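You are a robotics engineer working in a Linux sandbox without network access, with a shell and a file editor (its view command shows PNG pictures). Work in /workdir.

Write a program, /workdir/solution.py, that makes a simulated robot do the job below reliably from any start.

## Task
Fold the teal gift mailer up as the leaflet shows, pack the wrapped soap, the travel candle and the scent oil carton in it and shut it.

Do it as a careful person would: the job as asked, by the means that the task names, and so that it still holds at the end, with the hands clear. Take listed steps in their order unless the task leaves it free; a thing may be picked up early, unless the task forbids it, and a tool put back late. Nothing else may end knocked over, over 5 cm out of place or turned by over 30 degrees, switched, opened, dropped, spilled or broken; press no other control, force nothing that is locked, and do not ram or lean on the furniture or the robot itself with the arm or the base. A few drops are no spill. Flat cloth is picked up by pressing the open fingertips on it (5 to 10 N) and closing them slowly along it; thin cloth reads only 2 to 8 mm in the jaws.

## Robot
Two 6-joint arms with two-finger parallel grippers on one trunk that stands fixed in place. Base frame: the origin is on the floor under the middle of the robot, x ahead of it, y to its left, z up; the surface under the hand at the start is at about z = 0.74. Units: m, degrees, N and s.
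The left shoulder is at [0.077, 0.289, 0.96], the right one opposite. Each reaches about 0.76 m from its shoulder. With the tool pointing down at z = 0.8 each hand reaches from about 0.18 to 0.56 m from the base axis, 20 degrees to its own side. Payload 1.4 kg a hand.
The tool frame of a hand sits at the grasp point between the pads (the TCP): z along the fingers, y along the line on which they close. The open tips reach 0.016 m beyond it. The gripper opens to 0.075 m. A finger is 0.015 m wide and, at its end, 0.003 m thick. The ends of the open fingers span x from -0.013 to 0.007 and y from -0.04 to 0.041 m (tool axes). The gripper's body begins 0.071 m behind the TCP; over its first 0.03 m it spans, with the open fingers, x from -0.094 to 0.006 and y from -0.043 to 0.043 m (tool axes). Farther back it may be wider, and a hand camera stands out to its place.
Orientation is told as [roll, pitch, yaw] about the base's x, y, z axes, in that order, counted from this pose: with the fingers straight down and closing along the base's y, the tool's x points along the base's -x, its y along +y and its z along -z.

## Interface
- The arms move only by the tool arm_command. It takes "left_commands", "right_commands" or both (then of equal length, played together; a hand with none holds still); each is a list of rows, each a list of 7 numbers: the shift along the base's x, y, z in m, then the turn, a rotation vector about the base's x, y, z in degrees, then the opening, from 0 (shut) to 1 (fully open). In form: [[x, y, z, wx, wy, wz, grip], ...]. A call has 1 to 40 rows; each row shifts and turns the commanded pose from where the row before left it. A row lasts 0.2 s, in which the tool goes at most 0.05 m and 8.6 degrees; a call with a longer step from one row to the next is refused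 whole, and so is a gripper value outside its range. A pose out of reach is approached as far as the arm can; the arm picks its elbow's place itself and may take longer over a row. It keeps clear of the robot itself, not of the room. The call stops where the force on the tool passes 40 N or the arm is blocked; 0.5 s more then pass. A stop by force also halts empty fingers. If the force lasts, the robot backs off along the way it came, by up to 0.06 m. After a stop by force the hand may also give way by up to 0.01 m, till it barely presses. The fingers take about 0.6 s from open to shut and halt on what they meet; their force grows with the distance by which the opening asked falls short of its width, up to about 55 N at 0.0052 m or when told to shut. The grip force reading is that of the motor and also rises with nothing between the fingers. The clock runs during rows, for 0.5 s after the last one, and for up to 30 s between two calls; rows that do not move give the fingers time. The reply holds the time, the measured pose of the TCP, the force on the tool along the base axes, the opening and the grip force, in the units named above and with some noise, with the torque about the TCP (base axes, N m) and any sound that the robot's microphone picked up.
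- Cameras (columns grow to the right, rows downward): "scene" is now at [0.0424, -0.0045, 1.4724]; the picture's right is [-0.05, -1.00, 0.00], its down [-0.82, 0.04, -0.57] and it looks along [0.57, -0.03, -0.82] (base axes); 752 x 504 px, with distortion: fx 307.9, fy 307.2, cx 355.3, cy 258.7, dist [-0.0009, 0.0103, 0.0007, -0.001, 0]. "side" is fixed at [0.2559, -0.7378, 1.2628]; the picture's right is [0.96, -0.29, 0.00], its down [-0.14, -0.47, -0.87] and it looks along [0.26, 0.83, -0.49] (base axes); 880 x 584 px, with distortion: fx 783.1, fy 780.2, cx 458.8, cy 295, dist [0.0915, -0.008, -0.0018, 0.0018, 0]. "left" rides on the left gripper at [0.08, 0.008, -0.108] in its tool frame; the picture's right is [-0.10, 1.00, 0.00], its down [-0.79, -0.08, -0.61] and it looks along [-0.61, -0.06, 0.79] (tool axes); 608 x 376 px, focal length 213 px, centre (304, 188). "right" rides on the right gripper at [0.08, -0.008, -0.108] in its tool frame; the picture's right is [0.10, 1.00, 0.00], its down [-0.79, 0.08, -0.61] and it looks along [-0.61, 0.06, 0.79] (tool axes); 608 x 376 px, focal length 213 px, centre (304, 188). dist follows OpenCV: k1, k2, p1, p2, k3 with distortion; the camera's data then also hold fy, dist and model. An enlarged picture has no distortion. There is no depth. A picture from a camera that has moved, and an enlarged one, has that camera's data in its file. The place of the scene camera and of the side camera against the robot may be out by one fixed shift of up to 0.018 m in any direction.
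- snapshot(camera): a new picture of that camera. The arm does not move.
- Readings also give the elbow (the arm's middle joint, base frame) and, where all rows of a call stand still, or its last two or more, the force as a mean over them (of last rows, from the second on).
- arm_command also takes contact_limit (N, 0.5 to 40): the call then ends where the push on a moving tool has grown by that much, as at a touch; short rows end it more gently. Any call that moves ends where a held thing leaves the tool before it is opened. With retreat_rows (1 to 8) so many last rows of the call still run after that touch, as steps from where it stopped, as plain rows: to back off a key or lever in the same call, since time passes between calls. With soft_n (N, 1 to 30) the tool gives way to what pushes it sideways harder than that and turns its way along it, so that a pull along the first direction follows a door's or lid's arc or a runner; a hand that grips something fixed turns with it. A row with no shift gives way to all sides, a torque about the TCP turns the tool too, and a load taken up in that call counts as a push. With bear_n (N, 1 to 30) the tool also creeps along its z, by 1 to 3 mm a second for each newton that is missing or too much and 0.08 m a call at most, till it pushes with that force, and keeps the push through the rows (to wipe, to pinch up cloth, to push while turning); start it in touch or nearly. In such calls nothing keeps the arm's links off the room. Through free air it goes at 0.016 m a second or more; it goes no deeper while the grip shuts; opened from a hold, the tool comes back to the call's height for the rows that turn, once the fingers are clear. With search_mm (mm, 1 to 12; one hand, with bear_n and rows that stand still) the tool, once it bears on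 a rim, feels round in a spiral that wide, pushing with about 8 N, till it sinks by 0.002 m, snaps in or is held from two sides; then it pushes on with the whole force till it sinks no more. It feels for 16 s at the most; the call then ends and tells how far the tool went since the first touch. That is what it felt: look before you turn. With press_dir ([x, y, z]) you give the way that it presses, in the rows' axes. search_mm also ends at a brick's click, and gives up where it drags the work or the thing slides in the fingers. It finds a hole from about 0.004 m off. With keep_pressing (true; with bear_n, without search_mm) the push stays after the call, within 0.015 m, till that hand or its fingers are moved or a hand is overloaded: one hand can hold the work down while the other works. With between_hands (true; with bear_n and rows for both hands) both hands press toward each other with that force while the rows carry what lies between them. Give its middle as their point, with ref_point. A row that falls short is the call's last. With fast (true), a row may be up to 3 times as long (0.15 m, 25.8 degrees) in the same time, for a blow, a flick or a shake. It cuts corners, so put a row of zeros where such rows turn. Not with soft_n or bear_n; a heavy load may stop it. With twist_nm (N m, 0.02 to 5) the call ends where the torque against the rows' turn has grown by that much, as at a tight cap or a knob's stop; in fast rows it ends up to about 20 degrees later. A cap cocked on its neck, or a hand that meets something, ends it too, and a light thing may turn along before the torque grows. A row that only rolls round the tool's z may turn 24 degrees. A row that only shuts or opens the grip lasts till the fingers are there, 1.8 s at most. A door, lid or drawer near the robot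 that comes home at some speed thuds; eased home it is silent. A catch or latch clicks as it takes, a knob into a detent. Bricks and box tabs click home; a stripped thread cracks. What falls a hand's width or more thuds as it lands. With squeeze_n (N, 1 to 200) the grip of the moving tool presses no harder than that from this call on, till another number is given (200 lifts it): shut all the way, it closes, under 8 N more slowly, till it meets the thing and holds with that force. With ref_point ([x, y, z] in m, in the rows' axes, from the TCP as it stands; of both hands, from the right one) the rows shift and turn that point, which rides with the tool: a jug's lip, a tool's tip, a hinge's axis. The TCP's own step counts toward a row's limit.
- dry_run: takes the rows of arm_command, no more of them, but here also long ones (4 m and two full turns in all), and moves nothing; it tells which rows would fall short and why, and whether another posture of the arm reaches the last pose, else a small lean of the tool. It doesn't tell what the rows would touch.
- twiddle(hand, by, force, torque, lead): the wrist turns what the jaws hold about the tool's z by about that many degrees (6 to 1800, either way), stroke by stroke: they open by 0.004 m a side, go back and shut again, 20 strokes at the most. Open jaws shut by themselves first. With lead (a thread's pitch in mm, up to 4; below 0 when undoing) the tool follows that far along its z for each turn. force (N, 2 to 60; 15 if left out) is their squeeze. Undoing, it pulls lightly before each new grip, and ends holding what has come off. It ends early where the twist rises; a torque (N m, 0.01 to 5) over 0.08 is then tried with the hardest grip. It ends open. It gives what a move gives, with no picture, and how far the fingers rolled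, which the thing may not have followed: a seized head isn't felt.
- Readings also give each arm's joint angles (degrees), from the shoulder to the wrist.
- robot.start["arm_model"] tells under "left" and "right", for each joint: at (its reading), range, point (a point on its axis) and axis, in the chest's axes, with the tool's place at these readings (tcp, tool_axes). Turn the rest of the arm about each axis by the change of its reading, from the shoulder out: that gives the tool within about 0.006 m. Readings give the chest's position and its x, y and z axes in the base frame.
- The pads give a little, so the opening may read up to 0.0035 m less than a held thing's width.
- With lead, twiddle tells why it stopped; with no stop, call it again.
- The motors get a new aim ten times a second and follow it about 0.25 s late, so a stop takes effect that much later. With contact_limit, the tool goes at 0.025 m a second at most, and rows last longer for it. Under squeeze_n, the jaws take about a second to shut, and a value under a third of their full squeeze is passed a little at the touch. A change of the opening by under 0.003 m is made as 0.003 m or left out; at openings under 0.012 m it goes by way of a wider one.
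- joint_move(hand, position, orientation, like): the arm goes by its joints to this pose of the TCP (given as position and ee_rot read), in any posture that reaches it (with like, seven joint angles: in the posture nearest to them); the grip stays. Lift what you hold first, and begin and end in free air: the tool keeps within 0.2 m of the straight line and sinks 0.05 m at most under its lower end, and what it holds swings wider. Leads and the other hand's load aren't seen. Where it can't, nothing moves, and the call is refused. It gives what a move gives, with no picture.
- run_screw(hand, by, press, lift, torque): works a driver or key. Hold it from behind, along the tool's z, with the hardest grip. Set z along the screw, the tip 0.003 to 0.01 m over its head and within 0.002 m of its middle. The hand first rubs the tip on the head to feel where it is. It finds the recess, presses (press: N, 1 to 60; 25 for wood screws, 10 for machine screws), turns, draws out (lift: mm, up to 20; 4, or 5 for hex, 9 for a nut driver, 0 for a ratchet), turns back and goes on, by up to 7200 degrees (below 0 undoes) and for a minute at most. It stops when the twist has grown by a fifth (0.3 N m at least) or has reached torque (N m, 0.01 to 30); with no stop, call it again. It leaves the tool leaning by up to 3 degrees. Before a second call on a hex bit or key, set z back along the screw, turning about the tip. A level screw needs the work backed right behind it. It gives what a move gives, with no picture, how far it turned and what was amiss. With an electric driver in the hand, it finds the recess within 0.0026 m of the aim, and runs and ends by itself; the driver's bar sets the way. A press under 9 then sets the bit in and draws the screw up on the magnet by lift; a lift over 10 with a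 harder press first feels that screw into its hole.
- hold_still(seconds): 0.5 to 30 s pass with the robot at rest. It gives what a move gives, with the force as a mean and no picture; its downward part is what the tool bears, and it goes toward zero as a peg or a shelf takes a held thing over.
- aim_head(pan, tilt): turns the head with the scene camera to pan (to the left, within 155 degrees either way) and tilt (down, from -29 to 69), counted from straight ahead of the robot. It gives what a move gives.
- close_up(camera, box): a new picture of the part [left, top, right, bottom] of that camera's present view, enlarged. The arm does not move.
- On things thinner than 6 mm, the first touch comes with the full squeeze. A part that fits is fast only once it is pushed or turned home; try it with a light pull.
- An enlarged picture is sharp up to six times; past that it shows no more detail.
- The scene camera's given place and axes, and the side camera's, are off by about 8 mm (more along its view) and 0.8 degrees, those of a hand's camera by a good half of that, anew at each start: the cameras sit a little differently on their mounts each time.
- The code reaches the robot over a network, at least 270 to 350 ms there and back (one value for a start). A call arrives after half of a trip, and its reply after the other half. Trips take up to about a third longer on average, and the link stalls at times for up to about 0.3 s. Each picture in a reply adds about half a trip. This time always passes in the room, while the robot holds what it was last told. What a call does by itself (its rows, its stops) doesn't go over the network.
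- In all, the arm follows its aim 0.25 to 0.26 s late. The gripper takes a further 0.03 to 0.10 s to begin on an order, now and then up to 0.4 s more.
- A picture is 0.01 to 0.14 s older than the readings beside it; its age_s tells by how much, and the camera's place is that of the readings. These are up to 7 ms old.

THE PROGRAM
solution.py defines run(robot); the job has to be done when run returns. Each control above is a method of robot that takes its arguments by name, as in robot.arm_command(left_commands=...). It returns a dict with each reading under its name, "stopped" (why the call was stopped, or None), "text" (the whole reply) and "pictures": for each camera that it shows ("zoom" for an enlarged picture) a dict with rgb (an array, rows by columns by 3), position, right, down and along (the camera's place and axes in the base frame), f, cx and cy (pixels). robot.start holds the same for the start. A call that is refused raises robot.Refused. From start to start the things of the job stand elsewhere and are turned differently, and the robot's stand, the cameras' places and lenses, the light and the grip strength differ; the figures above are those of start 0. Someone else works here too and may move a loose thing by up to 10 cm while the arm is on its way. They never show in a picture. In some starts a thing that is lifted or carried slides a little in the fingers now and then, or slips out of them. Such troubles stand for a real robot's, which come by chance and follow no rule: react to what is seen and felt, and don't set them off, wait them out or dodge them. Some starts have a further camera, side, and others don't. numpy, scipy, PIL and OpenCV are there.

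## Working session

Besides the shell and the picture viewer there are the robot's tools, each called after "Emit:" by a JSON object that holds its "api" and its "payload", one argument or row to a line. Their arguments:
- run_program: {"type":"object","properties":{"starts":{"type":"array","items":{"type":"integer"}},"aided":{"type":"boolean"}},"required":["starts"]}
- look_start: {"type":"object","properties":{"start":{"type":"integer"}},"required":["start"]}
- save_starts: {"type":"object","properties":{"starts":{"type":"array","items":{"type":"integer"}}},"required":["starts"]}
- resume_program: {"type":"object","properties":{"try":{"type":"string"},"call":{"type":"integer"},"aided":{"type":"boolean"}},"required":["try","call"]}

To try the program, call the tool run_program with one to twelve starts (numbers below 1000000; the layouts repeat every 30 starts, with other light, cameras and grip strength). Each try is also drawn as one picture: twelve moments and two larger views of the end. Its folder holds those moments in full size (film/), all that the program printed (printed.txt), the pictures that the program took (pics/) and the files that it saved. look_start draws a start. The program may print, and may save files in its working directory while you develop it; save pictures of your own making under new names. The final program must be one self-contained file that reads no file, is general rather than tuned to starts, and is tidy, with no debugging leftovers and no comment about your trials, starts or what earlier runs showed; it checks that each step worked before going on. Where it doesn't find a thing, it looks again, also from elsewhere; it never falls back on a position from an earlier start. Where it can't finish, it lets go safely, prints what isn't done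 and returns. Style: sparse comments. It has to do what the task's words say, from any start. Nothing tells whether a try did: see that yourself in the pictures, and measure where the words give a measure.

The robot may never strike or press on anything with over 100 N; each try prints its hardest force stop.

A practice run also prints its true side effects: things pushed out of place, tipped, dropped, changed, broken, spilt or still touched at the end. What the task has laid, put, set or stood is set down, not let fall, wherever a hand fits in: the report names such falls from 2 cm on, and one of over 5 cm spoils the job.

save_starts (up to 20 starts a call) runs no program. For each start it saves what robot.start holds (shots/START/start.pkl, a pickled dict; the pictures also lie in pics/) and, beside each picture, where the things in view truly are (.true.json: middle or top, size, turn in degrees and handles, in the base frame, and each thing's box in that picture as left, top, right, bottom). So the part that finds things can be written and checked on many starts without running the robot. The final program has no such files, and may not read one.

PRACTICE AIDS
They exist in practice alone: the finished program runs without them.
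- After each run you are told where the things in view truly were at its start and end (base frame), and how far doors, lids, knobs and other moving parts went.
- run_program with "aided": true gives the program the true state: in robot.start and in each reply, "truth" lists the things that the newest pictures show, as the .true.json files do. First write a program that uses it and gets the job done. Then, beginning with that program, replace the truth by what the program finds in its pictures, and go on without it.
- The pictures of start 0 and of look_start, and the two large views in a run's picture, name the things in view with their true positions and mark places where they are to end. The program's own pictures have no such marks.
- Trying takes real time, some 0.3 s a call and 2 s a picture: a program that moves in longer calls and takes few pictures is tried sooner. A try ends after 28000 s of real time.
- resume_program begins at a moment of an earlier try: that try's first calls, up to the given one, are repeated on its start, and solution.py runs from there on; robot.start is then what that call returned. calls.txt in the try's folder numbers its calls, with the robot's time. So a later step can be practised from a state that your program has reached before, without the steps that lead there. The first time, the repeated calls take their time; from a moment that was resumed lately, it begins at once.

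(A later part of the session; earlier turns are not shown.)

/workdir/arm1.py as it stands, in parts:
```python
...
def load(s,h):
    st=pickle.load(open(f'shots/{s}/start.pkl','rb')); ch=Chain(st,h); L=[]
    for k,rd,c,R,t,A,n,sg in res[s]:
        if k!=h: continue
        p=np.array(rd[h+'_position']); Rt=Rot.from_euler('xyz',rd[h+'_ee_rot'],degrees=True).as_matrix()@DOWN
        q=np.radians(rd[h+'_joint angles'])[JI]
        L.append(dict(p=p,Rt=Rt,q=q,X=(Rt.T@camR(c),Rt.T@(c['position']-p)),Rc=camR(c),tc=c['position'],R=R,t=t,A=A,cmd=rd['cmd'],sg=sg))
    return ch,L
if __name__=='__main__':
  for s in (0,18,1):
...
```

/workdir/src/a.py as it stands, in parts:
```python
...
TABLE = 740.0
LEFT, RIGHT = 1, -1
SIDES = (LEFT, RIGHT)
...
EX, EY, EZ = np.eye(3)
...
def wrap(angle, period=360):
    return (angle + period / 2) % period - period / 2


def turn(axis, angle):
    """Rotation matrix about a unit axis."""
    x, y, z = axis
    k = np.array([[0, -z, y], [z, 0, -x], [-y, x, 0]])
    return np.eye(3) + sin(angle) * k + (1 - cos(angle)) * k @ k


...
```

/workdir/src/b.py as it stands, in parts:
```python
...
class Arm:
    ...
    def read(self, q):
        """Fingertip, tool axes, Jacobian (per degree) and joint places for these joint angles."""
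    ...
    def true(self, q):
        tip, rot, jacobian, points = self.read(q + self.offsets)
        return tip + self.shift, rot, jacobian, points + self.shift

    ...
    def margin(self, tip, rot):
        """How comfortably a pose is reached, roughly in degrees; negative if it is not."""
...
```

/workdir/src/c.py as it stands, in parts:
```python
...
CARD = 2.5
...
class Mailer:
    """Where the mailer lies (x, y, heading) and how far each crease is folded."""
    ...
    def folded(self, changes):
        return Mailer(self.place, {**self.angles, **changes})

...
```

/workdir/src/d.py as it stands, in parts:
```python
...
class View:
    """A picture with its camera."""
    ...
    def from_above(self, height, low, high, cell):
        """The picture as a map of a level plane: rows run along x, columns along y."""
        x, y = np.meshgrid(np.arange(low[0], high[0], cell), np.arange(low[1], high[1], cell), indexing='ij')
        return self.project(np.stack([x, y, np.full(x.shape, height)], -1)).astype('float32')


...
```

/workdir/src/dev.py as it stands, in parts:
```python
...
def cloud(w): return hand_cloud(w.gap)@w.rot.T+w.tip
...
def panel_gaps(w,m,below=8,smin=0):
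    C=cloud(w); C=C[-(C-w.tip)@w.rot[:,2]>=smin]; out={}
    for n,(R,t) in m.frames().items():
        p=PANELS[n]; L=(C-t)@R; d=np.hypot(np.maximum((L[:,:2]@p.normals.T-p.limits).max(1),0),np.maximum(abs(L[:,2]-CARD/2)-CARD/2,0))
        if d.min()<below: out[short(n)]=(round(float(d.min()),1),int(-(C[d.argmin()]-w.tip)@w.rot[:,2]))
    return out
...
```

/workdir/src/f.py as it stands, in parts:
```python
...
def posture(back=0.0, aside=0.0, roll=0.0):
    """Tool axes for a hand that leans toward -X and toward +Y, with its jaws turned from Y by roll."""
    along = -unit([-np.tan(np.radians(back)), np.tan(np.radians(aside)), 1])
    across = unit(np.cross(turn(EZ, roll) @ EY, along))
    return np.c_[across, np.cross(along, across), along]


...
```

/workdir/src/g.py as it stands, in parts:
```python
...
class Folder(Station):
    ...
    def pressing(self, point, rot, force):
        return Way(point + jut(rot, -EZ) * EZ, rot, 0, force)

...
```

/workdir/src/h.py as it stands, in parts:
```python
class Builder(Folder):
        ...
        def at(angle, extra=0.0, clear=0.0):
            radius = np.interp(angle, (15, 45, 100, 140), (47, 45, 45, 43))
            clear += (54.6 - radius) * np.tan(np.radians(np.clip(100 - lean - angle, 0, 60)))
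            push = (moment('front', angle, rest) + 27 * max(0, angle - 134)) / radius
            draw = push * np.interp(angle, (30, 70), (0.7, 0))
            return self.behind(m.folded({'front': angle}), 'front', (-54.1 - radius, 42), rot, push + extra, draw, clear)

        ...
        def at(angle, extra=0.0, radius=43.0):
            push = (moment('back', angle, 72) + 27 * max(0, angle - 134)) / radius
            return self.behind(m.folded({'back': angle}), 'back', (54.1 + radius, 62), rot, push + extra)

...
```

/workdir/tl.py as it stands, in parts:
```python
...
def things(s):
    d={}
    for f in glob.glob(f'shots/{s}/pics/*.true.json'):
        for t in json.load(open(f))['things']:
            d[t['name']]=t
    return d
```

```bash
cd /workdir && cat src/g.py src/h.py src/dev.py && cat mk.sh p.sh
```

```text
# ---------------------------------------------------------------- handling the card


def jut(rot, direction):
    """How far the end of a finger stands out from its middle in a direction."""
    x, y, z = direction @ rot
    return max(6.2 * x, -4.5 * x) + 1.3 * (1 - z)


class Folder(Station):
    def look(self):
        dev_look(self)

    def easiest(self, side, postures, points):
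        """The first posture that reaches all these points with ease, or else the best one."""
        arm, best = self.hands.arms[side], (-np.inf, None)
        for angles in postures:
            rot = self.mailer.rot @ posture(*angles)
            margin = min(arm.margin(self.mailer.at(*point), rot) for point in points)
            best = max(best, (margin, rot), key=lambda pair: pair[0])
            if margin > 8:
                break
        say('   posture', side, angles, best[0])
        return best[1]

    def pressing(self, point, rot, force):
        return Way(point + jut(rot, -EZ) * EZ, rot, 0, force)

    def travel(self, side, way, height=90):
        """Go to a waypoint by way of a safe height."""
        tip, rot = self.hands.pose(side)
        level = max(TABLE + height, min(tip[2], way.tip[2]))
        self.hands.move({side: [Way((*tip[:2], max(level, tip[2])), rot, self.hands.gaps[side]),
                                Way((*way.tip[:2], max(level, way.tip[2])), way.rot, way.gap), way]}, rest=2)
        self.hands.trim(side)

    def press(self, spots, force):
        """Set fingertips on the card and bear down: spots gives a point and tool axes for each hand."""
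        for side, (point, rot) in spots.items():
            self.travel(side, self.pressing(point + 8 * EZ, rot, 0 * EZ))
        self.hands.move({s: [self.pressing(p - 2 * EZ, rot, 0 * EZ), self.pressing(p - 2 * EZ, rot, 0 * EZ),
                             self.pressing(p, rot, -force * EZ)]
                         for s, (p, rot) in spots.items()}, step=8)

    def hold(self, side, point, postures, force=24):
        self.press({side: (self.mailer.at(*point, CARD), self.easiest(side, postures, [(*point, CARD)]))}, force)

    def lift_off(self, *sides, height=30):
        poses = {s: self.hands.pose(s) for s in sides}
        self.hands.move({s: [Way(tip, rot, self.hands.gaps[s]), Way(tip + height * EZ, rot, self.hands.gaps[s])]
                         for s, (tip, rot) in poses.items()})

    def drag(self, goal, spots, force=6):
        """Slide the mailer to a place, with a fingertip of each hand on it."""
        start = self.mailer.place
        self.press({s: (self.mailer.at(*p), rot) for s, (p, rot) in spots.items()}, force)
        paths = {s: [] for s in spots}
        count = int(max(np.linalg.norm((goal - start) * [1, 1, 3]) / 15, 2))
        for share in np.linspace(0, 1, count + 1):
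            here, ahead = Mailer(start + share * (goal - start)), Mailer(start + (share + 0.01) * (goal - start))
            for s, (p, rot) in spots.items():
                push = 0.42 * force * unit(ahead.at(*p) - here.at(*p))
                paths[s].append(self.pressing(here.at(*p), rot, push - force * EZ))
        self.hands.move(paths, step=15)
        self.lift_off(*spots)
        self.mailer.place = np.array(goal, float)

    def pry(self, side, name, edge, span, roll, top):
        """Bend a flat flap up with one hand: one finger bears on the card behind the crease, the
        other takes the flap by its cut edge, and the hand rocks over the first."""
        hands, panel = self.hands, PANELS[name]
        out, axis, rot = self.mailer.rot @ panel.outward, self.mailer.rot @ panel.axis, self.mailer.rot @ posture(roll=roll)
        pivot = self.mailer.at(*edge, CARD) - span * out

        def rocked(angle, lift, gap, inner=0.0, outer=0.0, asked=None):
            half = turn(axis, angle) @ out * (gap / 2 + 1)
            return Way(pivot + half + lift * EZ, turn(axis, angle) @ rot, gap if asked is None else asked,
                       -(inner + outer) * EZ, (inner - outer) * np.cross(half, EZ))

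        wide = span + 5
        self.travel(side, rocked(-2.3, 6, wide))
        hands.move({side: [rocked(-2.3, -2, wide)] * 2 + [rocked(-2.3, 0, wide, 22, 5)]}, step=6)
        hands.move({side: rocked(-2.3, 0, span - 1, 22, 5, 0)}, squeeze_n=12, rest=7)
        tr(self, 'pinched', side)
        hands.move({side: [rocked(a, 0, span - 1, 25, -min(3, a / 4), 0) for a in np.linspace(0, top, 8)]})
        tr(self, 'rocked', side)
        hands.move({side: [rocked(top, 0, span - 1, 12, 0, span + 12)] * 2 + [
            rocked(top / 2, 0, span + 12, 4), rocked(top / 2, 50, span + 12)]}, squeeze_n=200)

    def behind(self, mailer, name, point, rot, push=0.0, draw=0.0, clear=0.0):
        """A fingertip on the outside of a panel, pushing it in and toward its crease."""
        (axes, shift), outward = mailer.frames()[name], PANELS[name].outward
        normal = axes[:, 2]
        return Way(axes @ vec(*point, 0) + shift - (jut(rot, normal) + clear) * normal, rot, 0,
                   push * normal - draw * axes @ outward)

    def sweep(self, side, path, angles, most=4.0):
        """Follow path(angle, extra push) through the angles, pushing harder where the fingertip falls behind."""
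        extra = 0.0
        for start, end in zip(angles, angles[1:]):
            steps = np.linspace(start, end, 4)[1:]
            for _ in range(3):
                if not self.hands.move({side: [path(a, extra) for a in steps]}, step=12):
                    return False
                way = path(end, 0.0)
                behind = (way.tip - self.hands.tip(side)) @ unit(path(end, 1.0).force - way.force)
                extra, steps = np.clip(extra + 0.15 * behind, 0, most), [end]
                tr(self, f'  a{end:.0f} extra {extra:.1f} lag {self.mailer.local(way.tip) - self.mailer.local(self.hands.tip(side))}', side)
                if behind < 5:
                    break
        return True


def moment(name, angle, rest):
    """Roughly what it takes, in N mm, to bend a crease from its rest to an angle."""
    kind = name if isinstance(name, str) else name[0]
    limit = {'front': 230, 'back': 230, 'lid': 170, 'tuck': 160, 'front ear': 50, 'back ear': 50}.get(kind, 110)
    return limit * np.clip((angle - rest) / max(12, 0.7 * rest), 0, 1)


class Builder(Folder):
    def sweep_front(self, peak):
        m, rest = self.mailer, self.mailer.angles['front']
        self.hold(RIGHT, (32, -5), [(0, -35, 0), (0, -45, 0), (10, -50, 0)], 27)
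        self.look()
        rot = self.easiest(LEFT, [(b, 20, -90) for b in (30, 25, 20, 15)], [(-112, 42, 3)])
        lean = np.degrees(np.arctan2(rot[:, 2] @ m.way(1, 0, 0), -rot[2, 2]))

        def at(angle, extra=0.0, clear=0.0):
            radius = np.interp(angle, (15, 45, 100, 140), (47, 45, 45, 43))
            clear += (54.6 - radius) * np.tan(np.radians(np.clip(100 - lean - angle, 0, 60)))
            push = (moment('front', angle, rest) + 27 * max(0, angle - 134)) / radius
            draw = push * np.interp(angle, (30, 70), (0.7, 0))
            return self.behind(m.folded({'front': angle}), 'front', (-54.1 - radius, 42), rot, push + extra, draw, clear)

        start = at(rest, clear=6)
        start.tip[2] = max(start.tip[2], TABLE + jut(rot, -EZ) + 2)
        self.travel(LEFT, Way(start.tip - m.way(6, 0, 0), rot))
        tr(self, 'start', LEFT, RIGHT)
        self.sweep(LEFT, at, [*np.linspace(rest, 130, int((130 - rest) / 20) + 2), (130 + peak) / 2, peak])
        self.hands.move({LEFT: [at(a) for a in (140, 130, 115, 100)] + [at(88, 0, 12)]}, step=15)
        self.lift_off(LEFT, height=50)
        tr(self, 'off', LEFT, RIGHT)

    def under_lid(self, angle, extra, rest, below=0.0):
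        """The left fingertip under the lid's far left corner, with the back wall at this angle."""
        m = self.mailer
        inset = np.interp(angle, (10, 40), (64, 58))
        clear = (77.6 - inset) * max(0, cos(angle)) / np.tan(np.radians(35)) + below
        load = moment('back', angle, rest)
        way = self.behind(m.folded({'back': angle, 'lid': m.angles['lid'] + load / 26}), 'lid',
                          (np.interp(angle, (10, 50, 90), (220, 208, 200)), inset),
                          m.rot @ posture(0, 45), (load + 25 * cos(angle)) / 165 + extra, 0, clear)
        way.tip[2] = max(way.tip[2], TABLE + 4)
        return way

    def reach_under_lid(self):
        m = self.mailer
        start = self.under_lid(m.angles['back'], 0, 999, 10)
        self.travel(LEFT, Way(start.tip + m.way(5, 45, 0), start.rot), height=start.tip[2] - TABLE + 90)
        self.hands.move({LEFT: Way(start.tip, start.rot)}, step=15)
        tr(self, 'under', LEFT)

    def leave_lid(self, angle, rest):
        m = self.mailer
        ways = [self.under_lid(a, 0, 999) for a in np.linspace(angle, rest - 12, 6)]
        self.hands.move({LEFT: ways + [Way(ways[-1].tip + m.way(*shift), ways[-1].rot)
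                                       for shift in ((10, 45, 0), (10, 130, 50))]}, step=25)

    def raise_back(self):
        m, rest = self.mailer, self.mailer.angles['back']
        self.hold(RIGHT, (5, -25), [(8, -40, 90), (15, -45, 90), (25, -50, 90)])
        self.look()
        self.reach_under_lid()
        self.sweep(LEFT, lambda a, extra: self.under_lid(a, extra, rest), np.linspace(rest, 72, 5), most=1)
        self.leave_lid(72, 38)
        tr(self, 'off', LEFT, RIGHT)

    def overfold_back(self, peak):
        m, rest = self.mailer, self.mailer.angles['back']
        self.hold(RIGHT, (-22, -125), [(0, -40, 0), (10, -45, 0)], 27)
        self.look()
        self.reach_under_lid()
        self.sweep(LEFT, lambda a, extra: self.under_lid(a, extra, rest), np.linspace(rest, 124, 6), most=1)
        self.hands.move({LEFT: [self.under_lid(a, 0, 72) for a in (112, 100)]}, step=20)
        rot = m.rot @ posture(0, 42)

        def at(angle, extra=0.0, radius=43.0):
            push = (moment('back', angle, 72) + 27 * max(0, angle - 134)) / radius
            return self.behind(m.folded({'back': angle}), 'back', (54.1 + radius, 62), rot, push + extra)

        for r in (146, 112, 80, 55, 43):
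            self.hands.move({LEFT: at(100, 0, r)}, step=12)
            tr(self, f'down {r}', LEFT)
        self.sweep(LEFT, at, [100, 115, 130, (130 + peak) / 2, peak])
        self.hands.move({LEFT: [at(a) for a in (140, 130, 115, 100, 85)]}, step=15)
        tip = at(85).tip + m.way(12, 0, 0)
        self.hands.move({LEFT: [Way(tip, rot), Way(tip + m.way(20, 110, 90), rot)]})
        tr(self, 'off', LEFT, RIGHT)
# ======== dev harness
import pickle, os, glob, time
np.set_printoptions(suppress=True, precision=1, linewidth=220)
def say(*a): print(*[round(float(x),1) if isinstance(x,(float,np.floating)) else x for x in a])
class Counted:
    def __init__(s,robot,n=0): s._r=robot; s.start=robot.start; s.Refused=robot.Refused; s.n=n; s.truth={t['name']:t for t in robot.start.get('truth',[])}; s.clock=0; s.last={}
    def __getattr__(s,k):
        f=getattr(s._r,k)
        def g(**kw):
            s.n+=1; r=f(**kw); s.clock=r.get('clock',s.clock); s.last=r
            s.truth.update({t['name']:t for t in r.get('truth',[])})
            odd=[f'{a}: {v}'[:200] for a,v in r.items() if a not in ('stopped','text','clock','chest position','chest axes','head pan, tilt','truth','pictures') and not a.startswith(('left_','right_')) and 'joints allow' not in a and 'stops so far' not in a and not a.startswith('stopped')]
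            if (odd or r.get('stopped')) and k not in('dry_run','snapshot','close_up'): print('  !',s.n,k,r.get('stopped'),odd)
            return r
        return g
def plain(o): return {k:v for k,v in vars(o).items() if k not in('robot','hands','arms','scene','mailer','rgb','teal','card')}
def ck(j,name):
    st={k:v for k,v in j.hands.state.items() if k!='pictures'}
    pickle.dump(dict(n=j.robot.n,job=plain(j),hands={**plain(j.hands),'state':st},arms={s:plain(a) for s,a in j.hands.arms.items()},scene=plain(j.scene),mailer=plain(j.mailer),truth=j.robot.truth),open(f'ck_{name}.pkl','wb'))
    print(f'== ck {name} call {j.robot.n} t={j.robot.clock}')
def new(cls,d): o=cls.__new__(cls); vars(o).update(d); return o
def resume(robot,cls,tr,name):
    d=pickle.load(open(f'/workdir/runs/{tr}/ck_{name}.pkl','rb')); r=Counted(robot,d['n']); r.truth={**d['truth'],**r.truth}
    j=new(cls,d['job']); j.robot=r; j.hands=new(Hands,d['hands']); j.hands.robot=r; j.hands.arms={s:new(Arm,a) for s,a in d['arms'].items()}
    j.scene=new(View,d['scene']); j.mailer=new(Mailer,d['mailer']); return j
TN={'front':'front wall','back':'back wall','lid':'lid','tuck':'tuck flap'}
for _s in SIDES:
    for _a,_b in (('front ear','front ear'),('back ear','back ear'),('outer','outer wall'),('top','wall top'),('inner','inner wall'),('wing','lid wing')): TN[_a,_s]=NAME[_s]+' '+_b
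def short(n): return n if isinstance(n,str) else NAME[n[1]][0].upper()+''.join(w[:2] for w in n[0].split())
def true_angles(j): return {k:j.robot.truth['teal gift mailer '+v]['now'] for k,v in TN.items() if 'teal gift mailer '+v in j.robot.truth}
def true_place(j):
    m=j.robot.truth['teal gift mailer']; return vec(1e3*m['centre'][0],1e3*m['centre'][1],m['yaw']+90)
def fmt(a): return ' '.join(f'{short(k)}={v:.0f}' for k,v in a.items() if abs(v)>0.5)
def tr(j,tag,*sides):
    m=j.mailer; h=j.hands
    print(tag,' '.join(f'{NAME[s][0]}:{m.local(h.tip(s))} F{h.force(s)@m.rot}' for s in sides),'|',fmt(true_angles(j)),'|',true_place(j) if j.robot.truth else '')
from scipy.spatial import cKDTree
def hand_cloud(gap):
    P=[]
    for s in np.r_[0:30:3,30:82:5]:
        x0=np.interp(s,[0,47,70],[-8,-48,-94]); y1=np.interp(s,[0,26,69],[2.2,7,24.5])
        for x in np.linspace(x0,6.5,max(3,int((6.5-x0)/5))):
            for y in (0,y1): P+=[(x,gap/2+y,16-s),(x,-gap/2-y,16-s)]
    for s in (81,98,115):
        for x in np.linspace(-97,7,12):
            for y in np.linspace(-43,43,10): P.append((x,y,16-s))
    for s in range(115,270,12):
        for a in range(0,360,20): P.append((-44+(30 if s<210 else 42)*cos(a),(30 if s<210 else 42)*sin(a),16-s))
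    for k in np.linspace(0,1,8): P+=[(7+70*k,y,16-112-25*k) for y in(-10,10)]
    for x in (72,92,112):
        for y in(-24,0,24):
            for s in(120,140,160): P.append((x,y,16-s))
    return np.array(P)-TIP
def cloud(w): return hand_cloud(w.gap)@w.rot.T+w.tip
def hand_gap(a,b): return cKDTree(cloud(a)).query(cloud(b))[0].min()
def panel_gaps(w,m,below=8,smin=0):
    C=cloud(w); C=C[-(C-w.tip)@w.rot[:,2]>=smin]; out={}
    for n,(R,t) in m.frames().items():
        p=PANELS[n]; L=(C-t)@R; d=np.hypot(np.maximum((L[:,:2]@p.normals.T-p.limits).max(1),0),np.maximum(abs(L[:,2]-CARD/2)-CARD/2,0))
        if d.min()<below: out[short(n)]=(round(float(d.min()),1),int(-(C[d.argmin()]-w.tip)@w.rot[:,2]))
    return out
def now(j,s): return Way(*j.hands.pose(s),j.hands.gap(s))
def tr(j,tag,*sides,off=0):
    m=j.mailer; h=j.hands; hg=hand_gap(*[Way(*h.told[s],h.gaps[s]) for s in SIDES])
    print(tag,' '.join(f'{NAME[s][0]}:{m.local(h.tip(s)+off)} F{h.force(s)@m.rot}' for s in sides),'|',fmt(true_angles(j)),'|',true_place(j) if j.robot.truth else '',f'HANDS {hg:.0f}' if hg<45 else '')

def dev_look(j):
    view=j.picture_of(j.mailer,45); ta=true_angles(j); seen={t['name'] for t in j.robot.last.get('truth',[])}
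    pickle.dump(dict(view={k:v for k,v in plain(view).items()},rgb=view.rgb.astype('uint8'),place=j.mailer.place.copy(),prior=dict(j.mailer.angles),true=ta,fresh=[k for k in ta if 'teal gift mailer '+TN[k] in seen],true_place=true_place(j)),open(f'look_{j.robot.n:03d}.pkl','wb'))
    j.mailer.angles.update(ta)
    fit=fit_edges(j.mailer,view,[16,10,6,4,2],place=(10,10,4))
    say('look',j.robot.n,j.mailer.place,*fit,'|',fmt(ta),'|',j.mailer.place-true_place(j))
cd /workdir; cat $(ls src/?.py) src/dev.py - > solution.py; python3 -m py_compile solution.py && echo built
r=$(ls -d runs/* | tail -1); echo $r; sed -n "${1:-1},${2:-200}p" $r/printed.txt | cut -c1-${3:-175}
```

```bash
cd /workdir; ls runs | tail -5; ls runs/031_start0 runs/031_start0/film; cat /tmp/pinch.py | head -80
```

```text
027_start0
028_start0
029_start0
030_start0
031_start0
runs/031_start0:
calls.txt
ck_front.pkl
ck_pried.pkl
film
film.png
look_078.pkl
look_090.pkl
look_097.pkl
look_104.pkl
look_111.pkl
pics
printed.txt
solution.py

runs/031_start0/film:
00_177s.png
01_190s.png
02_190s.png
03_201s.png
04_213s.png
05_226s.png
06_226s.png
07_242s.png
08_257s.png
09_272s.png
10_272s.png
11_278s.png
def wrench(h,s):
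    arm,q=h.arms[s],h.joints(s); tq=STIFFNESS*(arm.solve(arm.read,*h.told[s],q)[0]-q); J=arm.true(q)[2]
    return np.linalg.solve(np.c_[np.degrees(J[:3].T),J[3:].T],tq)
def pinch_try(j,s,name,P,nang,span,Nin,Nout,sq,top,base_roll=0,tilt=0):
    h=j.hands; m=j.mailer
    n=m.way(cos(nang),sin(nang),0); t=np.cross(EZ,n); ax=np.cross(n,EZ)
    up=unit(EZ+np.tan(np.radians(tilt))*t); x=unit(np.cross(n,-up))
    if x@(m.rot@turn(EZ,base_roll)@-EX)<0: x=-x
    R0=np.c_[x,np.cross(-up,x),-up]
    pivot=m.at(*P,CARD)-span*n+jut(R0,-EZ)*EZ
    def W(a,z,gap,Ni=0,No=0,cmd=None):
        T=turn(ax,a); d=T@n*(gap/2+1); mom=np.cross(-d,-Ni*EZ)+np.cross(d,-No*EZ)
        return Way(pivot+d+z*EZ,T@R0,gap if cmd is None else cmd,-(Ni+No)*EZ,mom)
    def T(tag):
        tip,R=h.pose(s); g=h.gap(s); y=R[:,1]*np.sign(R[:,1]@n); w=wrench(h,s)
        E=m.at(*P,0); f=lambda p:f'({(p-E)@n:.1f},{p[2]-TABLE-jut(R,-EZ):.1f})'
        print(tag,'in',f(tip-y*(g/2+1)),'out',f(tip+y*g/2),f'gap {g:.1f} grip',h.state[NAME[s]+'_finger_force'],f'Fn {w[:3]@n:.1f} Fz {w[2]:.1f} M {w[3:]@ax:.0f}',' '.join(f'{short(k)}={v}' for k,v in true_angles(j).items() if abs(v)>0.25))
    g0=span+4; a0=-np.degrees(CARD/g0)
    print('---',short(name),P,span,Nin,Nout,sq,'margins',[round(h.arms[s].margin(W(a,0,g0).tip,W(a,0,g0).rot)) for a in (0,top)])
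    h.move({s:[W(a0,30,g0),W(a0,5,g0)]},rest=2); T('above')
    h.move({s:[W(a0,-2,g0),W(a0,-2,g0),W(a0,0,g0,Nin,Nout)]},step=6,rest=1); T('press')
    h.move({s:W(a0,0,span-1,Nin,Nout,0)},squeeze_n=sq,rest=6); T('pinch')
    for a in [0,3,6,10,15,20,30,40,50]:
        if a>top: break
        h.move({s:W(a,0,span-1,Nin+3,-min(3,a/4),0)},step=5); T(f'a{a}')
        if a>=6 and true_angles(j).get(name,0)<1: break
    h.move({s:W(a,0,span-1,Nin,0,span+10)},rest=2); T('open')
    h.move({s:[W(a,0,span+10),W(a,30,span+10)]}); T('off')
    return true_angles(j).get(name,0)>4
```

View /workdir/start0/pics/000_side.png

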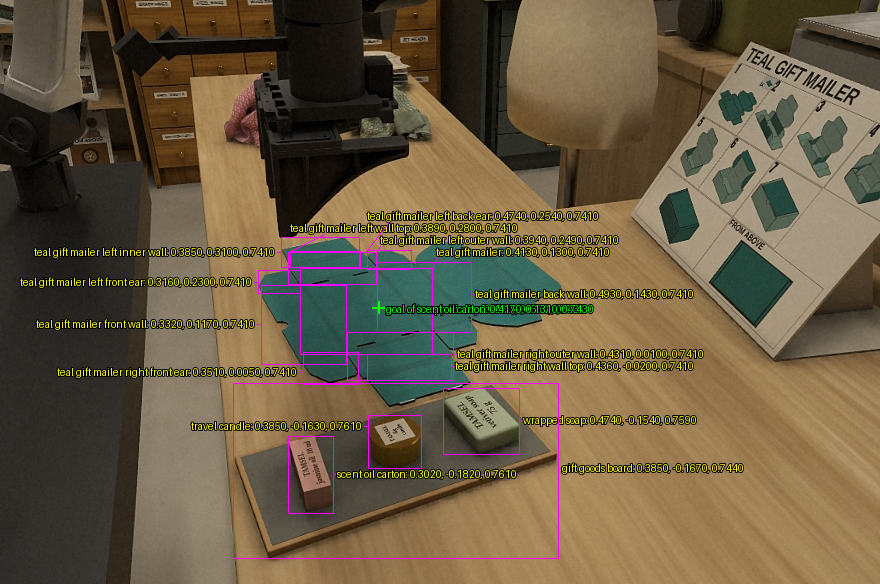

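```bash
cd /workdir && ls; ls shots/0 shots/0/pics; python3 - <<'E'
import json
t=json.load(open('shots/0/pics/000_scene.true.json'))
print(type(t)); 
for x in (t if isinstance(t,list) else t.get('things',t)): print(str(x)[:260])
E
```

```text
__pycache__
an1.py
arm1.py
arm2.py
arm3.py
cam.py
camfit.pkl
geo1.py
geo2.py
geo3.py
last.sh
mk.sh
mont.py
p.sh
pics
runs
shots
solution.py
src
start0
t_cal.py
tips1.py
tl.py
top.py
shots/0:
pics
start.pkl

shots/0/pics:
000_left.json
000_left.png
000_left.true.json
000_right.json
000_right.png
000_right.true.json
000_scene.json
000_scene.png
000_scene.true.json
000_side.json
000_side.png
000_side.true.json
<class 'dict'>
{'name': 'teal gift mailer', 'centre': [0.413, 0.13, 0.741], 'size': [0.186, 0.108, 0.003], 'yaw': -81.0, 'tilt': 0, 'foot_top_z': [0.74, 0.743], 'box': [253, 278, 330, 329]}
{'name': 'wrapped soap', 'centre': [0.474, -0.154, 0.759], 'size': [0.072, 0.048, 0.021], 'yaw': 101.0, 'tilt': 0, 'foot_top_z': [0.749, 0.77], 'box': [388, 261, 413, 284]}
{'name': 'teal gift mailer inside', 'top': [0.417, 0.131, 0.743], 'size': [0.142, 0.081], 'yaw': -81.0}
{'name': 'travel candle', 'centre': [0.385, -0.163, 0.761], 'size': [0.05, 0.05, 0.024], 'yaw': 98.0, 'tilt': 0, 'foot_top_z': [0.749, 0.773], 'box': [396, 291, 417, 313]}
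{'name': 'scent oil carton', 'centre': [0.302, -0.182, 0.761], 'size': [0.07, 0.024, 0.024], 'yaw': 93.0, 'tilt': 0, 'foot_top_z': [0.749, 0.773], 'box': [404, 324, 437, 341]}
{'name': 'teal gift mailer front wall', 'centre': [0.332, 0.117, 0.741], 'moves': 'turns', 'axis': [-0.15, 0.99, 0.0], 'pivot': [0.359, 0.122, 0.741], 'now': 0.0, 'shut_open': [90.0, 0.0], 'box': [255, 314, 333, 351]}
{'name': 'teal gift mailer left front ear', 'centre': [0.316, 0.23, 0.741], 'handles': [[0.317, 0.248, 0.741]], 'moves': 'turns', 'axis': [0.99, 0.15, 0.0], 'pivot': [0.318, 0.206, 0.741], 'now': -0.0, 'shut_open': [90.0, 0.0], 'box': [235, 330, 256, 352]}
{'name': 'teal gift mailer right front ear', 'centre': [0.351, 0.005, 0.741], 'handles': [[0.358, -0.012, 0.741]], 'moves': 'turns', 'axis': [-0.99, -0.15, 0.0], 'pivot': [0.345, 0.028, 0.741], 'now': -0.0, 'shut_open': [90.0, 0.0], 'box': [329, 311, 351, 333]
{'name': 'teal gift mailer left outer wall', 'centre': [0.394, 0.249, 0.741], 'moves': 'turns', 'axis': [0.99, 0.15, 0.0], 'pivot': [0.398, 0.222, 0.741], 'now': -0.0, 'shut_open': [90.0, 0.0], 'box': [231, 294, 255, 335]}
{'name': 'teal gift mailer right outer wall', 'centre': [0.431, 0.01, 0.741], 'moves': 'turns', 'axis': [-0.99, -0.15, 0.0], 'pivot': [0.427, 0.038, 0.741], 'now': -0.0, 'shut_open': [90.0, 0.0], 'box': [323, 274, 352, 314]}
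{'name': 'teal gift mailer left wall top', 'centre': [0.389, 0.28, 0.741], 'moves': 'turns', 'axis': [0.99, 0.15, 0.0], 'pivot': [0.39, 0.276, 0.741], 'now': 0.0, 'shut_open': [90.0, 0.0], 'box': [228, 296, 231, 333]}
{'name': 'gift goods board', 'centre': [0.385, -0.167, 0.744], 'size': [0.13, 0.28, 0.009], 'yaw': 98.0, 'tilt': 0, 'foot_top_z': [0.74, 0.749], 'box': [369, 256, 452, 364]}
{'name': 'teal gift mailer back wall', 'centre': [0.493, 0.143, 0.741], 'moves': 'turns', 'axis': [0.15, -0.99, 0.0], 'pivot': [0.466, 0.138, 0.741], 'now': -0.0, 'shut_open': [90.0, 0.0], 'box': [254, 262, 322, 291]}
{'name': 'teal gift mailer right wall top', 'centre': [0.436, -0.02, 0.741], 'moves': 'turns', 'axis': [-0.99, -0.15, 0.0], 'pivot': [0.436, -0.017, 0.741], 'now': 0.0, 'shut_open': [90.0, 0.0], 'box': [344, 274, 354, 308]}
{'name': 'teal gift mailer left inner wall', 'centre': [0.385, 0.31, 0.741], 'handles': [[0.382, 0.329, 0.741]], 'moves': 'turns', 'axis': [0.99, 0.15, 0.0], 'pivot': [0.389, 0.283, 0.741], 'now': 0.0, 'shut_open': [90.0, 0.0], 'box': [205, 297, 229, 338]}
{'name': 'teal gift mailer left back ear', 'centre': [0.474, 0.254, 0.741], 'handles': [[0.468, 0.272, 0.741]], 'moves': 'turns', 'axis': [0.99, 0.15, 0.0], 'pivot': [0.48, 0.231, 0.741], 'now': 0.0, 'shut_open': [90.0, 0.0], 'box': [235, 279, 254, 294]}
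```

```bash
cd /workdir && cat > lay.py <<'E'
import json,glob,pickle,numpy as np,cv2
exec(open('src/a.py').read()); exec(open('src/b.py').read()); exec(open('src/c.py').read()); exec(open('src/d.py').read())
def things(s):
    T={}
    for f in sorted(glob.glob(f'shots/{s}/pics/*.true.json')):
        for x in json.load(open(f))['things']: T.setdefault(x['name'],x)
    return T
def rect(t):
    c=1e3*np.array(t['centre'][:2]); a,b=1e3*np.array(t['size'][:2])/2; R=turn(EZ,t['yaw'])[:2,:2]
    return np.array([c+R@[u*a,v*b] for u,v in((1,1),(1,-1),(-1,-1),(-1,1))])
if __name__=='__main__':
    tiles=[]
    for s in range(30):
        st=pickle.load(open(f'shots/{s}/start.pkl','rb')); p=st['pictures']['scene']; v=View(p)
        cell=4; g=v.from_above(TABLE,(100,-550),(1000,700),cell)
        im=cv2.remap(p['rgb'],g,None,cv2.INTER_LINEAR).copy()
        for sd in SIDES:
            for r in (480,700): cv2.circle(im,(int((sd*300+550)/cell),int((60-100)/cell)),int(r/cell),(255,0,0) if sd>0 else (0,0,255),1)
        im=np.ascontiguousarray(im[::-1,::-1]); cv2.putText(im,str(s),(2,14),0,0.5,(255,255,0),2); tiles.append(im)
        T=things(s); m=T['teal gift mailer']; b=T['gift goods board']
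        print(s,np.round(1e3*np.array(m['centre'][:2])),m['yaw']+90,'board',np.round(1e3*np.array(b['centre'][:2])),wrap(b['yaw']-90,180),'left y',round(rect(b)[:,1].max()),[k for k in T if 'mailer' not in k and k not in('wrapped soap','travel candle','scent oil carton','gift goods board')])
    cv2.imwrite('pics/lay.png',np.vstack([np.hstack(tiles[i:i+6]) for i in range(0,30,6)])[:,:,::-1])
E
python3 lay.py
```

```text
0 [413. 130.] 9.0 board [ 385. -167.] 8.0 left y -83 []Traceback (most recent call last):
  File "/workdir/lay.py", line 20, in <module>
    T=things(s); m=T['teal gift mailer']; b=T['gift goods board']
                                            ~^^^^^^^^^^^^^^^^^^^^
KeyError: 'gift goods board'
```

View /workdir/pics/lay.png

```text
The path /workdir/pics/lay.png does not exist. Please provide a valid path.
```

```bash
cd /workdir && sed -i "s/b=T\['gift goods board'\]/b=[v for k,v in T.items() if 'board' in k or 'tray' in k][0]/; s/m=T\['teal gift mailer'\]/m=[v for k,v in T.items() if k.endswith('mailer')][0]/; s/\[k for k in T if 'mailer' not in k and k not in('wrapped soap','travel candle','scent oil carton','gift goods board')\]/[k for k in T if 'mailer' not in k and k not in('wrapped soap','travel candle','scent oil carton','gift goods board')]/" lay.py; python3 - <<'E'
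import sys; sys.path.insert(0,'/workdir')
import os; os.chdir('/workdir')
from lay import *
for s in range(30):
    T=things(s); print(s,[k for k in T if 'mailer ' not in k])
E
```

```text
0 ['teal gift mailer', 'wrapped soap', 'travel candle', 'scent oil carton', 'gift goods board']
1 ['teal gift mailer', 'wrapped soap', 'travel candle', 'scent oil carton']
2 ['teal gift mailer', 'wrapped soap', 'travel candle', 'scent oil carton']
3 ['teal gift mailer', 'wrapped soap', 'travel candle', 'scent oil carton']
4 ['teal gift mailer', 'wrapped soap', 'travel candle', 'scent oil carton']
5 ['teal gift mailer', 'wrapped soap', 'travel candle', 'scent oil carton']
6 ['teal gift mailer', 'wrapped soap', 'travel candle', 'scent oil carton']
7 ['teal gift mailer', 'wrapped soap', 'travel candle', 'scent oil carton', 'gift goods board']
8 ['teal gift mailer', 'wrapped soap', 'travel candle', 'scent oil carton']
9 ['teal gift mailer', 'wrapped soap', 'travel candle', 'scent oil carton', 'gift goods board']
10 ['teal gift mailer', 'wrapped soap', 'travel candle', 'scent oil carton', 'gift goods board']
11 ['teal gift mailer', 'wrapped soap', 'travel candle', 'scent oil carton']
12 ['teal gift mailer', 'wrapped soap', 'travel candle', 'scent oil carton']
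13 ['teal gift mailer', 'wrapped soap', 'travel candle', 'scent oil carton']
14 ['teal gift mailer', 'wrapped soap', 'travel candle', 'scent oil carton', 'gift goods board']
15 ['teal gift mailer', 'wrapped soap', 'travel candle', 'scent oil carton', 'gift goods board']
16 ['teal gift mailer', 'wrapped soap', 'travel candle', 'scent oil carton', 'gift goods board']
17 ['teal gift mailer', 'wrapped soap', 'travel candle', 'scent oil carton']
18 ['teal gift mailer', 'wrapped soap', 'travel candle', 'scent oil carton']
19 ['teal gift mailer', 'wrapped soap', 'travel candle', 'scent oil carton', 'gift goods board']
20 ['teal gift mailer', 'wrapped soap', 'travel candle', 'scent oil carton']
21 ['teal gift mailer', 'wrapped soap', 'travel candle', 'scent oil carton']
22 ['teal gift mailer', 'wrapped soap', 'travel candle', 'scent oil carton', 'gift goods board']
23 ['teal gift mailer', 'wrapped soap', 'travel candle', 'scent oil carton', 'gift goods board']
24 ['teal gift mailer', 'wrapped soap', 'travel candle', 'scent oil carton']
25 ['teal gift mailer', 'wrapped soap', 'travel candle', 'scent oil carton']
26 ['teal gift mailer', 'wrapped soap', 'travel candle', 'scent oil carton', 'gift goods board']
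27 ['teal gift mailer', 'wrapped soap', 'travel candle', 'scent oil carton']
28 ['teal gift mailer', 'wrapped soap', 'travel candle', 'scent oil carton']
29 ['teal gift mailer', 'wrapped soap', 'travel candle', 'scent oil carton', 'gift goods board']
```

```bash
cd /workdir && python3 - <<'E'
import re
s=open('lay.py').read()
i=s.index("        T=things(s); m=")
j=s.index("    cv2.imwrite")
s=s[:i]+"""        T=things(s); m=T['teal gift mailer']; G=np.array([T[k]['centre'][:2] for k in ('wrapped soap','travel candle','scent oil carton')])*1e3
        print(s,np.round(1e3*np.array(m['centre'][:2])),round(wrap(m['yaw']+90,180)),G.round().astype(int).tolist())
"""+s[j:]
open('lay.py','w').write(s)
E
python3 lay.py
```

```text
0 [413. 130.] 9 [[474, -154], [385, -163], [302, -182]]
1 [485.  69.] 4 [[397, -226], [487, -227], [572, -217]]
2 [455. 201.] -7 [[475, -156], [534, -87], [581, -16]]
3 [424. 196.] -8 [[323, -210], [413, -198], [495, -176]]
4 [416. 211.] 24 [[480, -61], [502, -149], [533, -228]]
5 [387. 163.] 37 [[411, -265], [437, -179], [451, -95]]
6 [383. 332.] 27 [[345, -182], [384, -101], [412, -20]]
7 [413. 170.] -33 [[554, -140], [486, -199], [430, -263]]
8 [454. 151.] 19 [[524, -142], [607, -108], [682, -66]]
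9 [437.  34.] -47 [[315, -282], [401, -309], [485, -324]]
10 [322.  96.] 40 [[399, -338], [373, -252], [339, -174]]
11 [363. 286.] 26 [[519, -92], [430, -107], [348, -132]]
12 [502. 259.] 6 [[529, -28], [581, -102], [639, -164]]
13 [455. 121.] 29 [[646, -224], [560, -252], [483, -288]]
14 [284. 310.] 8 [[442, -76], [374, -135], [317, -198]]
15 [451.  75.] 39 [[499, -248], [589, -248], [673, -238]]
16 [330. 225.] -8 [[274, -272], [303, -187], [320, -103]]
17 [478. 293.] 13 [[421, -127], [510, -118], [594, -100]]
18 [465. 105.] -1 [[487, -183], [577, -180], [661, -167]]
19 [440. 225.] 12 [[534, -101], [444, -100], [359, -109]]
20 [504. 196.] -12 [[586, -151], [498, -168], [417, -195]]
21 [366. 277.] -13 [[323, -123], [413, -132], [498, -128]]
22 [344.  70.] -20 [[383, -232], [445, -297], [511, -351]]
23 [307. 221.] -32 [[464, -151], [374, -152], [290, -165]]
24 [406. 238.] -26 [[376, -257], [423, -180], [458, -103]]
25 [447. 223.] -9 [[528, -40], [562, -123], [603, -198]]
26 [334. 128.] -36 [[279, -395], [280, -305], [270, -220]]
27 [414. 242.] 21 [[487, -105], [570, -71], [645, -29]]
28 [442.  96.] 16 [[471, -308], [534, -244], [586, -176]]
29 [396. 158.] -29 [[657, -160], [568, -145], [483, -142]]
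```

View /workdir/pics/lay.png

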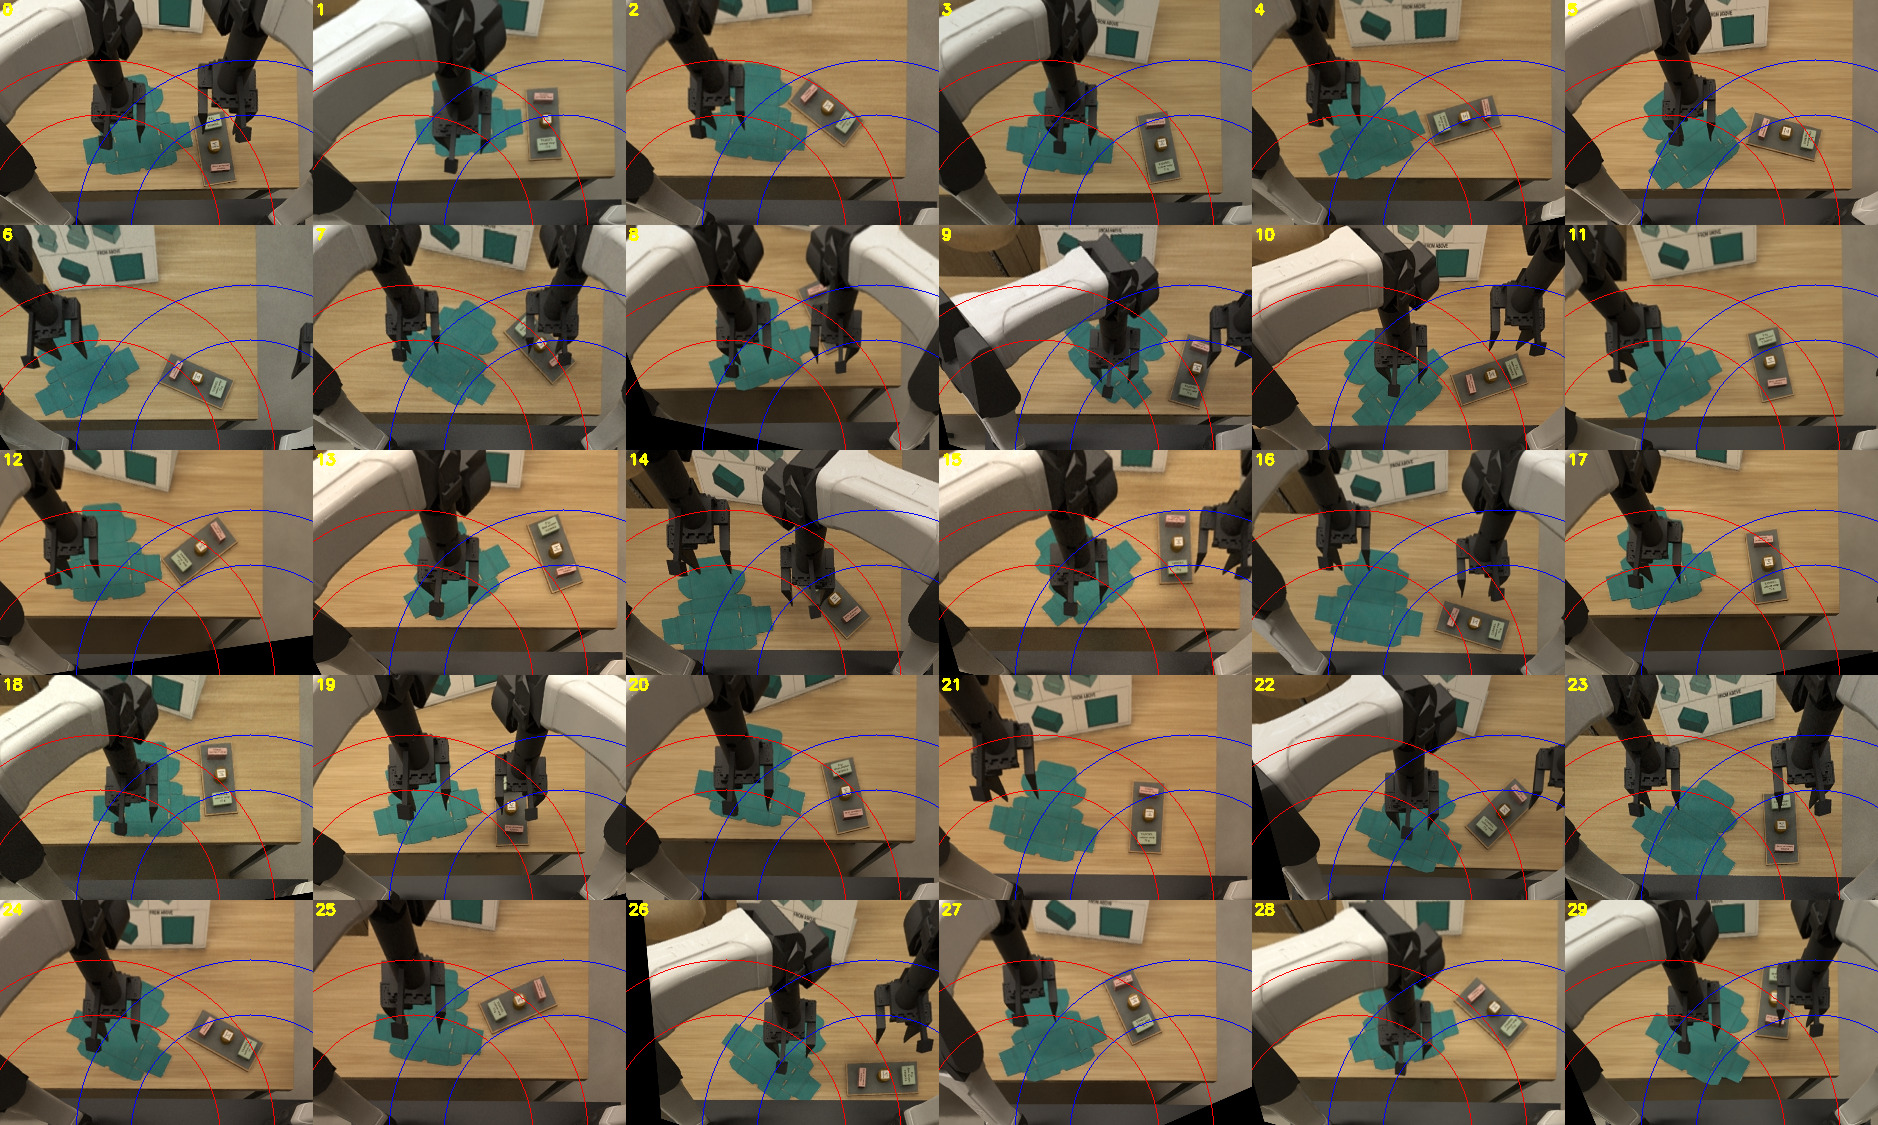

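```bash
cd /workdir && cat > off.py <<'E'
import glob
for f in sorted(glob.glob('/workdir/src/?.py'))+['/workdir/src/dev.py']: exec(open(f).read())
class R0: pass
def job(place=(403,180,7),start=0,cls=None):
    r=R0(); r.start=pickle.load(open(f'/workdir/shots/{start}/start.pkl','rb')); r.truth={}
    j=(cls or Builder)(r); j.mailer=Mailer(place); return j
def low(w): return round(cloud(w)[-(cloud(w)-w.tip)@w.rot[:,2]>20][:,2].min()-TABLE)
E
python3 - <<'E'
from off import *
j=job(); m=j.mailer.folded({'front':22}); arm=j.hands.arms[RIGHT]
res=[]
for X,Y in((-35,-75),(-35,-40),(-35,0)):
  for b in (0,15,30,40):
    for a in (-20,-35,-45,-52):
      for r in (-45,0,45,90):
        rot=m.rot@posture(b,a,r); w=j.pressing(m.at(X,Y,CARD),rot,0*EZ); mg=arm.margin(w.tip,rot)
        if mg<3 or low(w)<8: continue
        top=100
        for ang in range(110,156,3):
            g=panel_gaps(w,m.folded({'back':ang}),2,15); g={k:v for k,v in g.items() if k not in('ba',)}
            if g: break
            top=ang
        res.append((top,X,Y,b,a,r,round(mg),low(w),g))
res.sort(key=lambda t:-t[0])
for r in res[:22]: print(r)
E
```

```text
(134, -35, -75, 40, -45, -45, 21, 8, {'Rwi': (0.0, 81)})
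(128, -35, -75, 40, -20, 90, 16, 14, {'lid': (1.0, 80), 'tuck': (0.0, 80)})
(128, -35, -75, 40, -35, -45, 16, 12, {'Rwi': (0.6, 81)})
(128, -35, -40, 40, -20, 90, 15, 14, {'lid': (1.0, 80), 'tuck': (0.0, 80)})
(128, -35, 0, 40, -20, 90, 14, 14, {'lid': (1.0, 80), 'tuck': (0.0, 80)})
(125, -35, -75, 30, -35, -45, 26, 13, {'Rwi': (1.1, 81)})
(125, -35, -75, 40, -35, 90, 20, 11, {'lid': (1.3, 81), 'tuck': (0.0, 81)})
(125, -35, -40, 40, -35, 90, 19, 11, {'lid': (1.3, 81), 'tuck': (0.0, 81)})
(125, -35, 0, 40, -35, 90, 18, 11, {'lid': (1.3, 81), 'tuck': (0.0, 81)})
(122, -35, -75, 30, -20, 90, 30, 16, {'tuck': (0.0, 115)})
(122, -35, -40, 30, -20, 90, 29, 16, {'tuck': (0.0, 115)})
(122, -35, 0, 30, -20, 90, 27, 16, {'tuck': (0.0, 115)})
(119, -35, -75, 15, -35, -45, 29, 11, {'Rwi': (0.2, 97)})
(119, -35, -75, 30, -35, 90, 33, 15, {'lid': (0.0, 80), 'tuck': (0.0, 80)})
(119, -35, -40, 30, -35, 90, 32, 15, {'lid': (0.0, 80), 'tuck': (0.0, 80)})
(119, -35, 0, 30, -35, 90, 31, 15, {'lid': (0.0, 80), 'tuck': (0.0, 80)})
(116, -35, -75, 40, -20, -45, 13, 14, {'Rwi': (0.0, 81)})
(113, -35, -75, 0, -35, -45, 32, 9, {'Rwi': (0.0, 97)})
(113, -35, -75, 15, -20, 90, 53, 19, {'tuck': (0.6, 115)})
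(113, -35, -75, 15, -35, 90, 54, 17, {'lid': (0.0, 81), 'tuck': (1.2, 97)})
(113, -35, -75, 30, -20, -45, 21, 16, {'Rwi': (0.0, 80)})
(113, -35, -75, 40, -20, 0, 12, 15, {'Rwi': (1.6, 80)})
```

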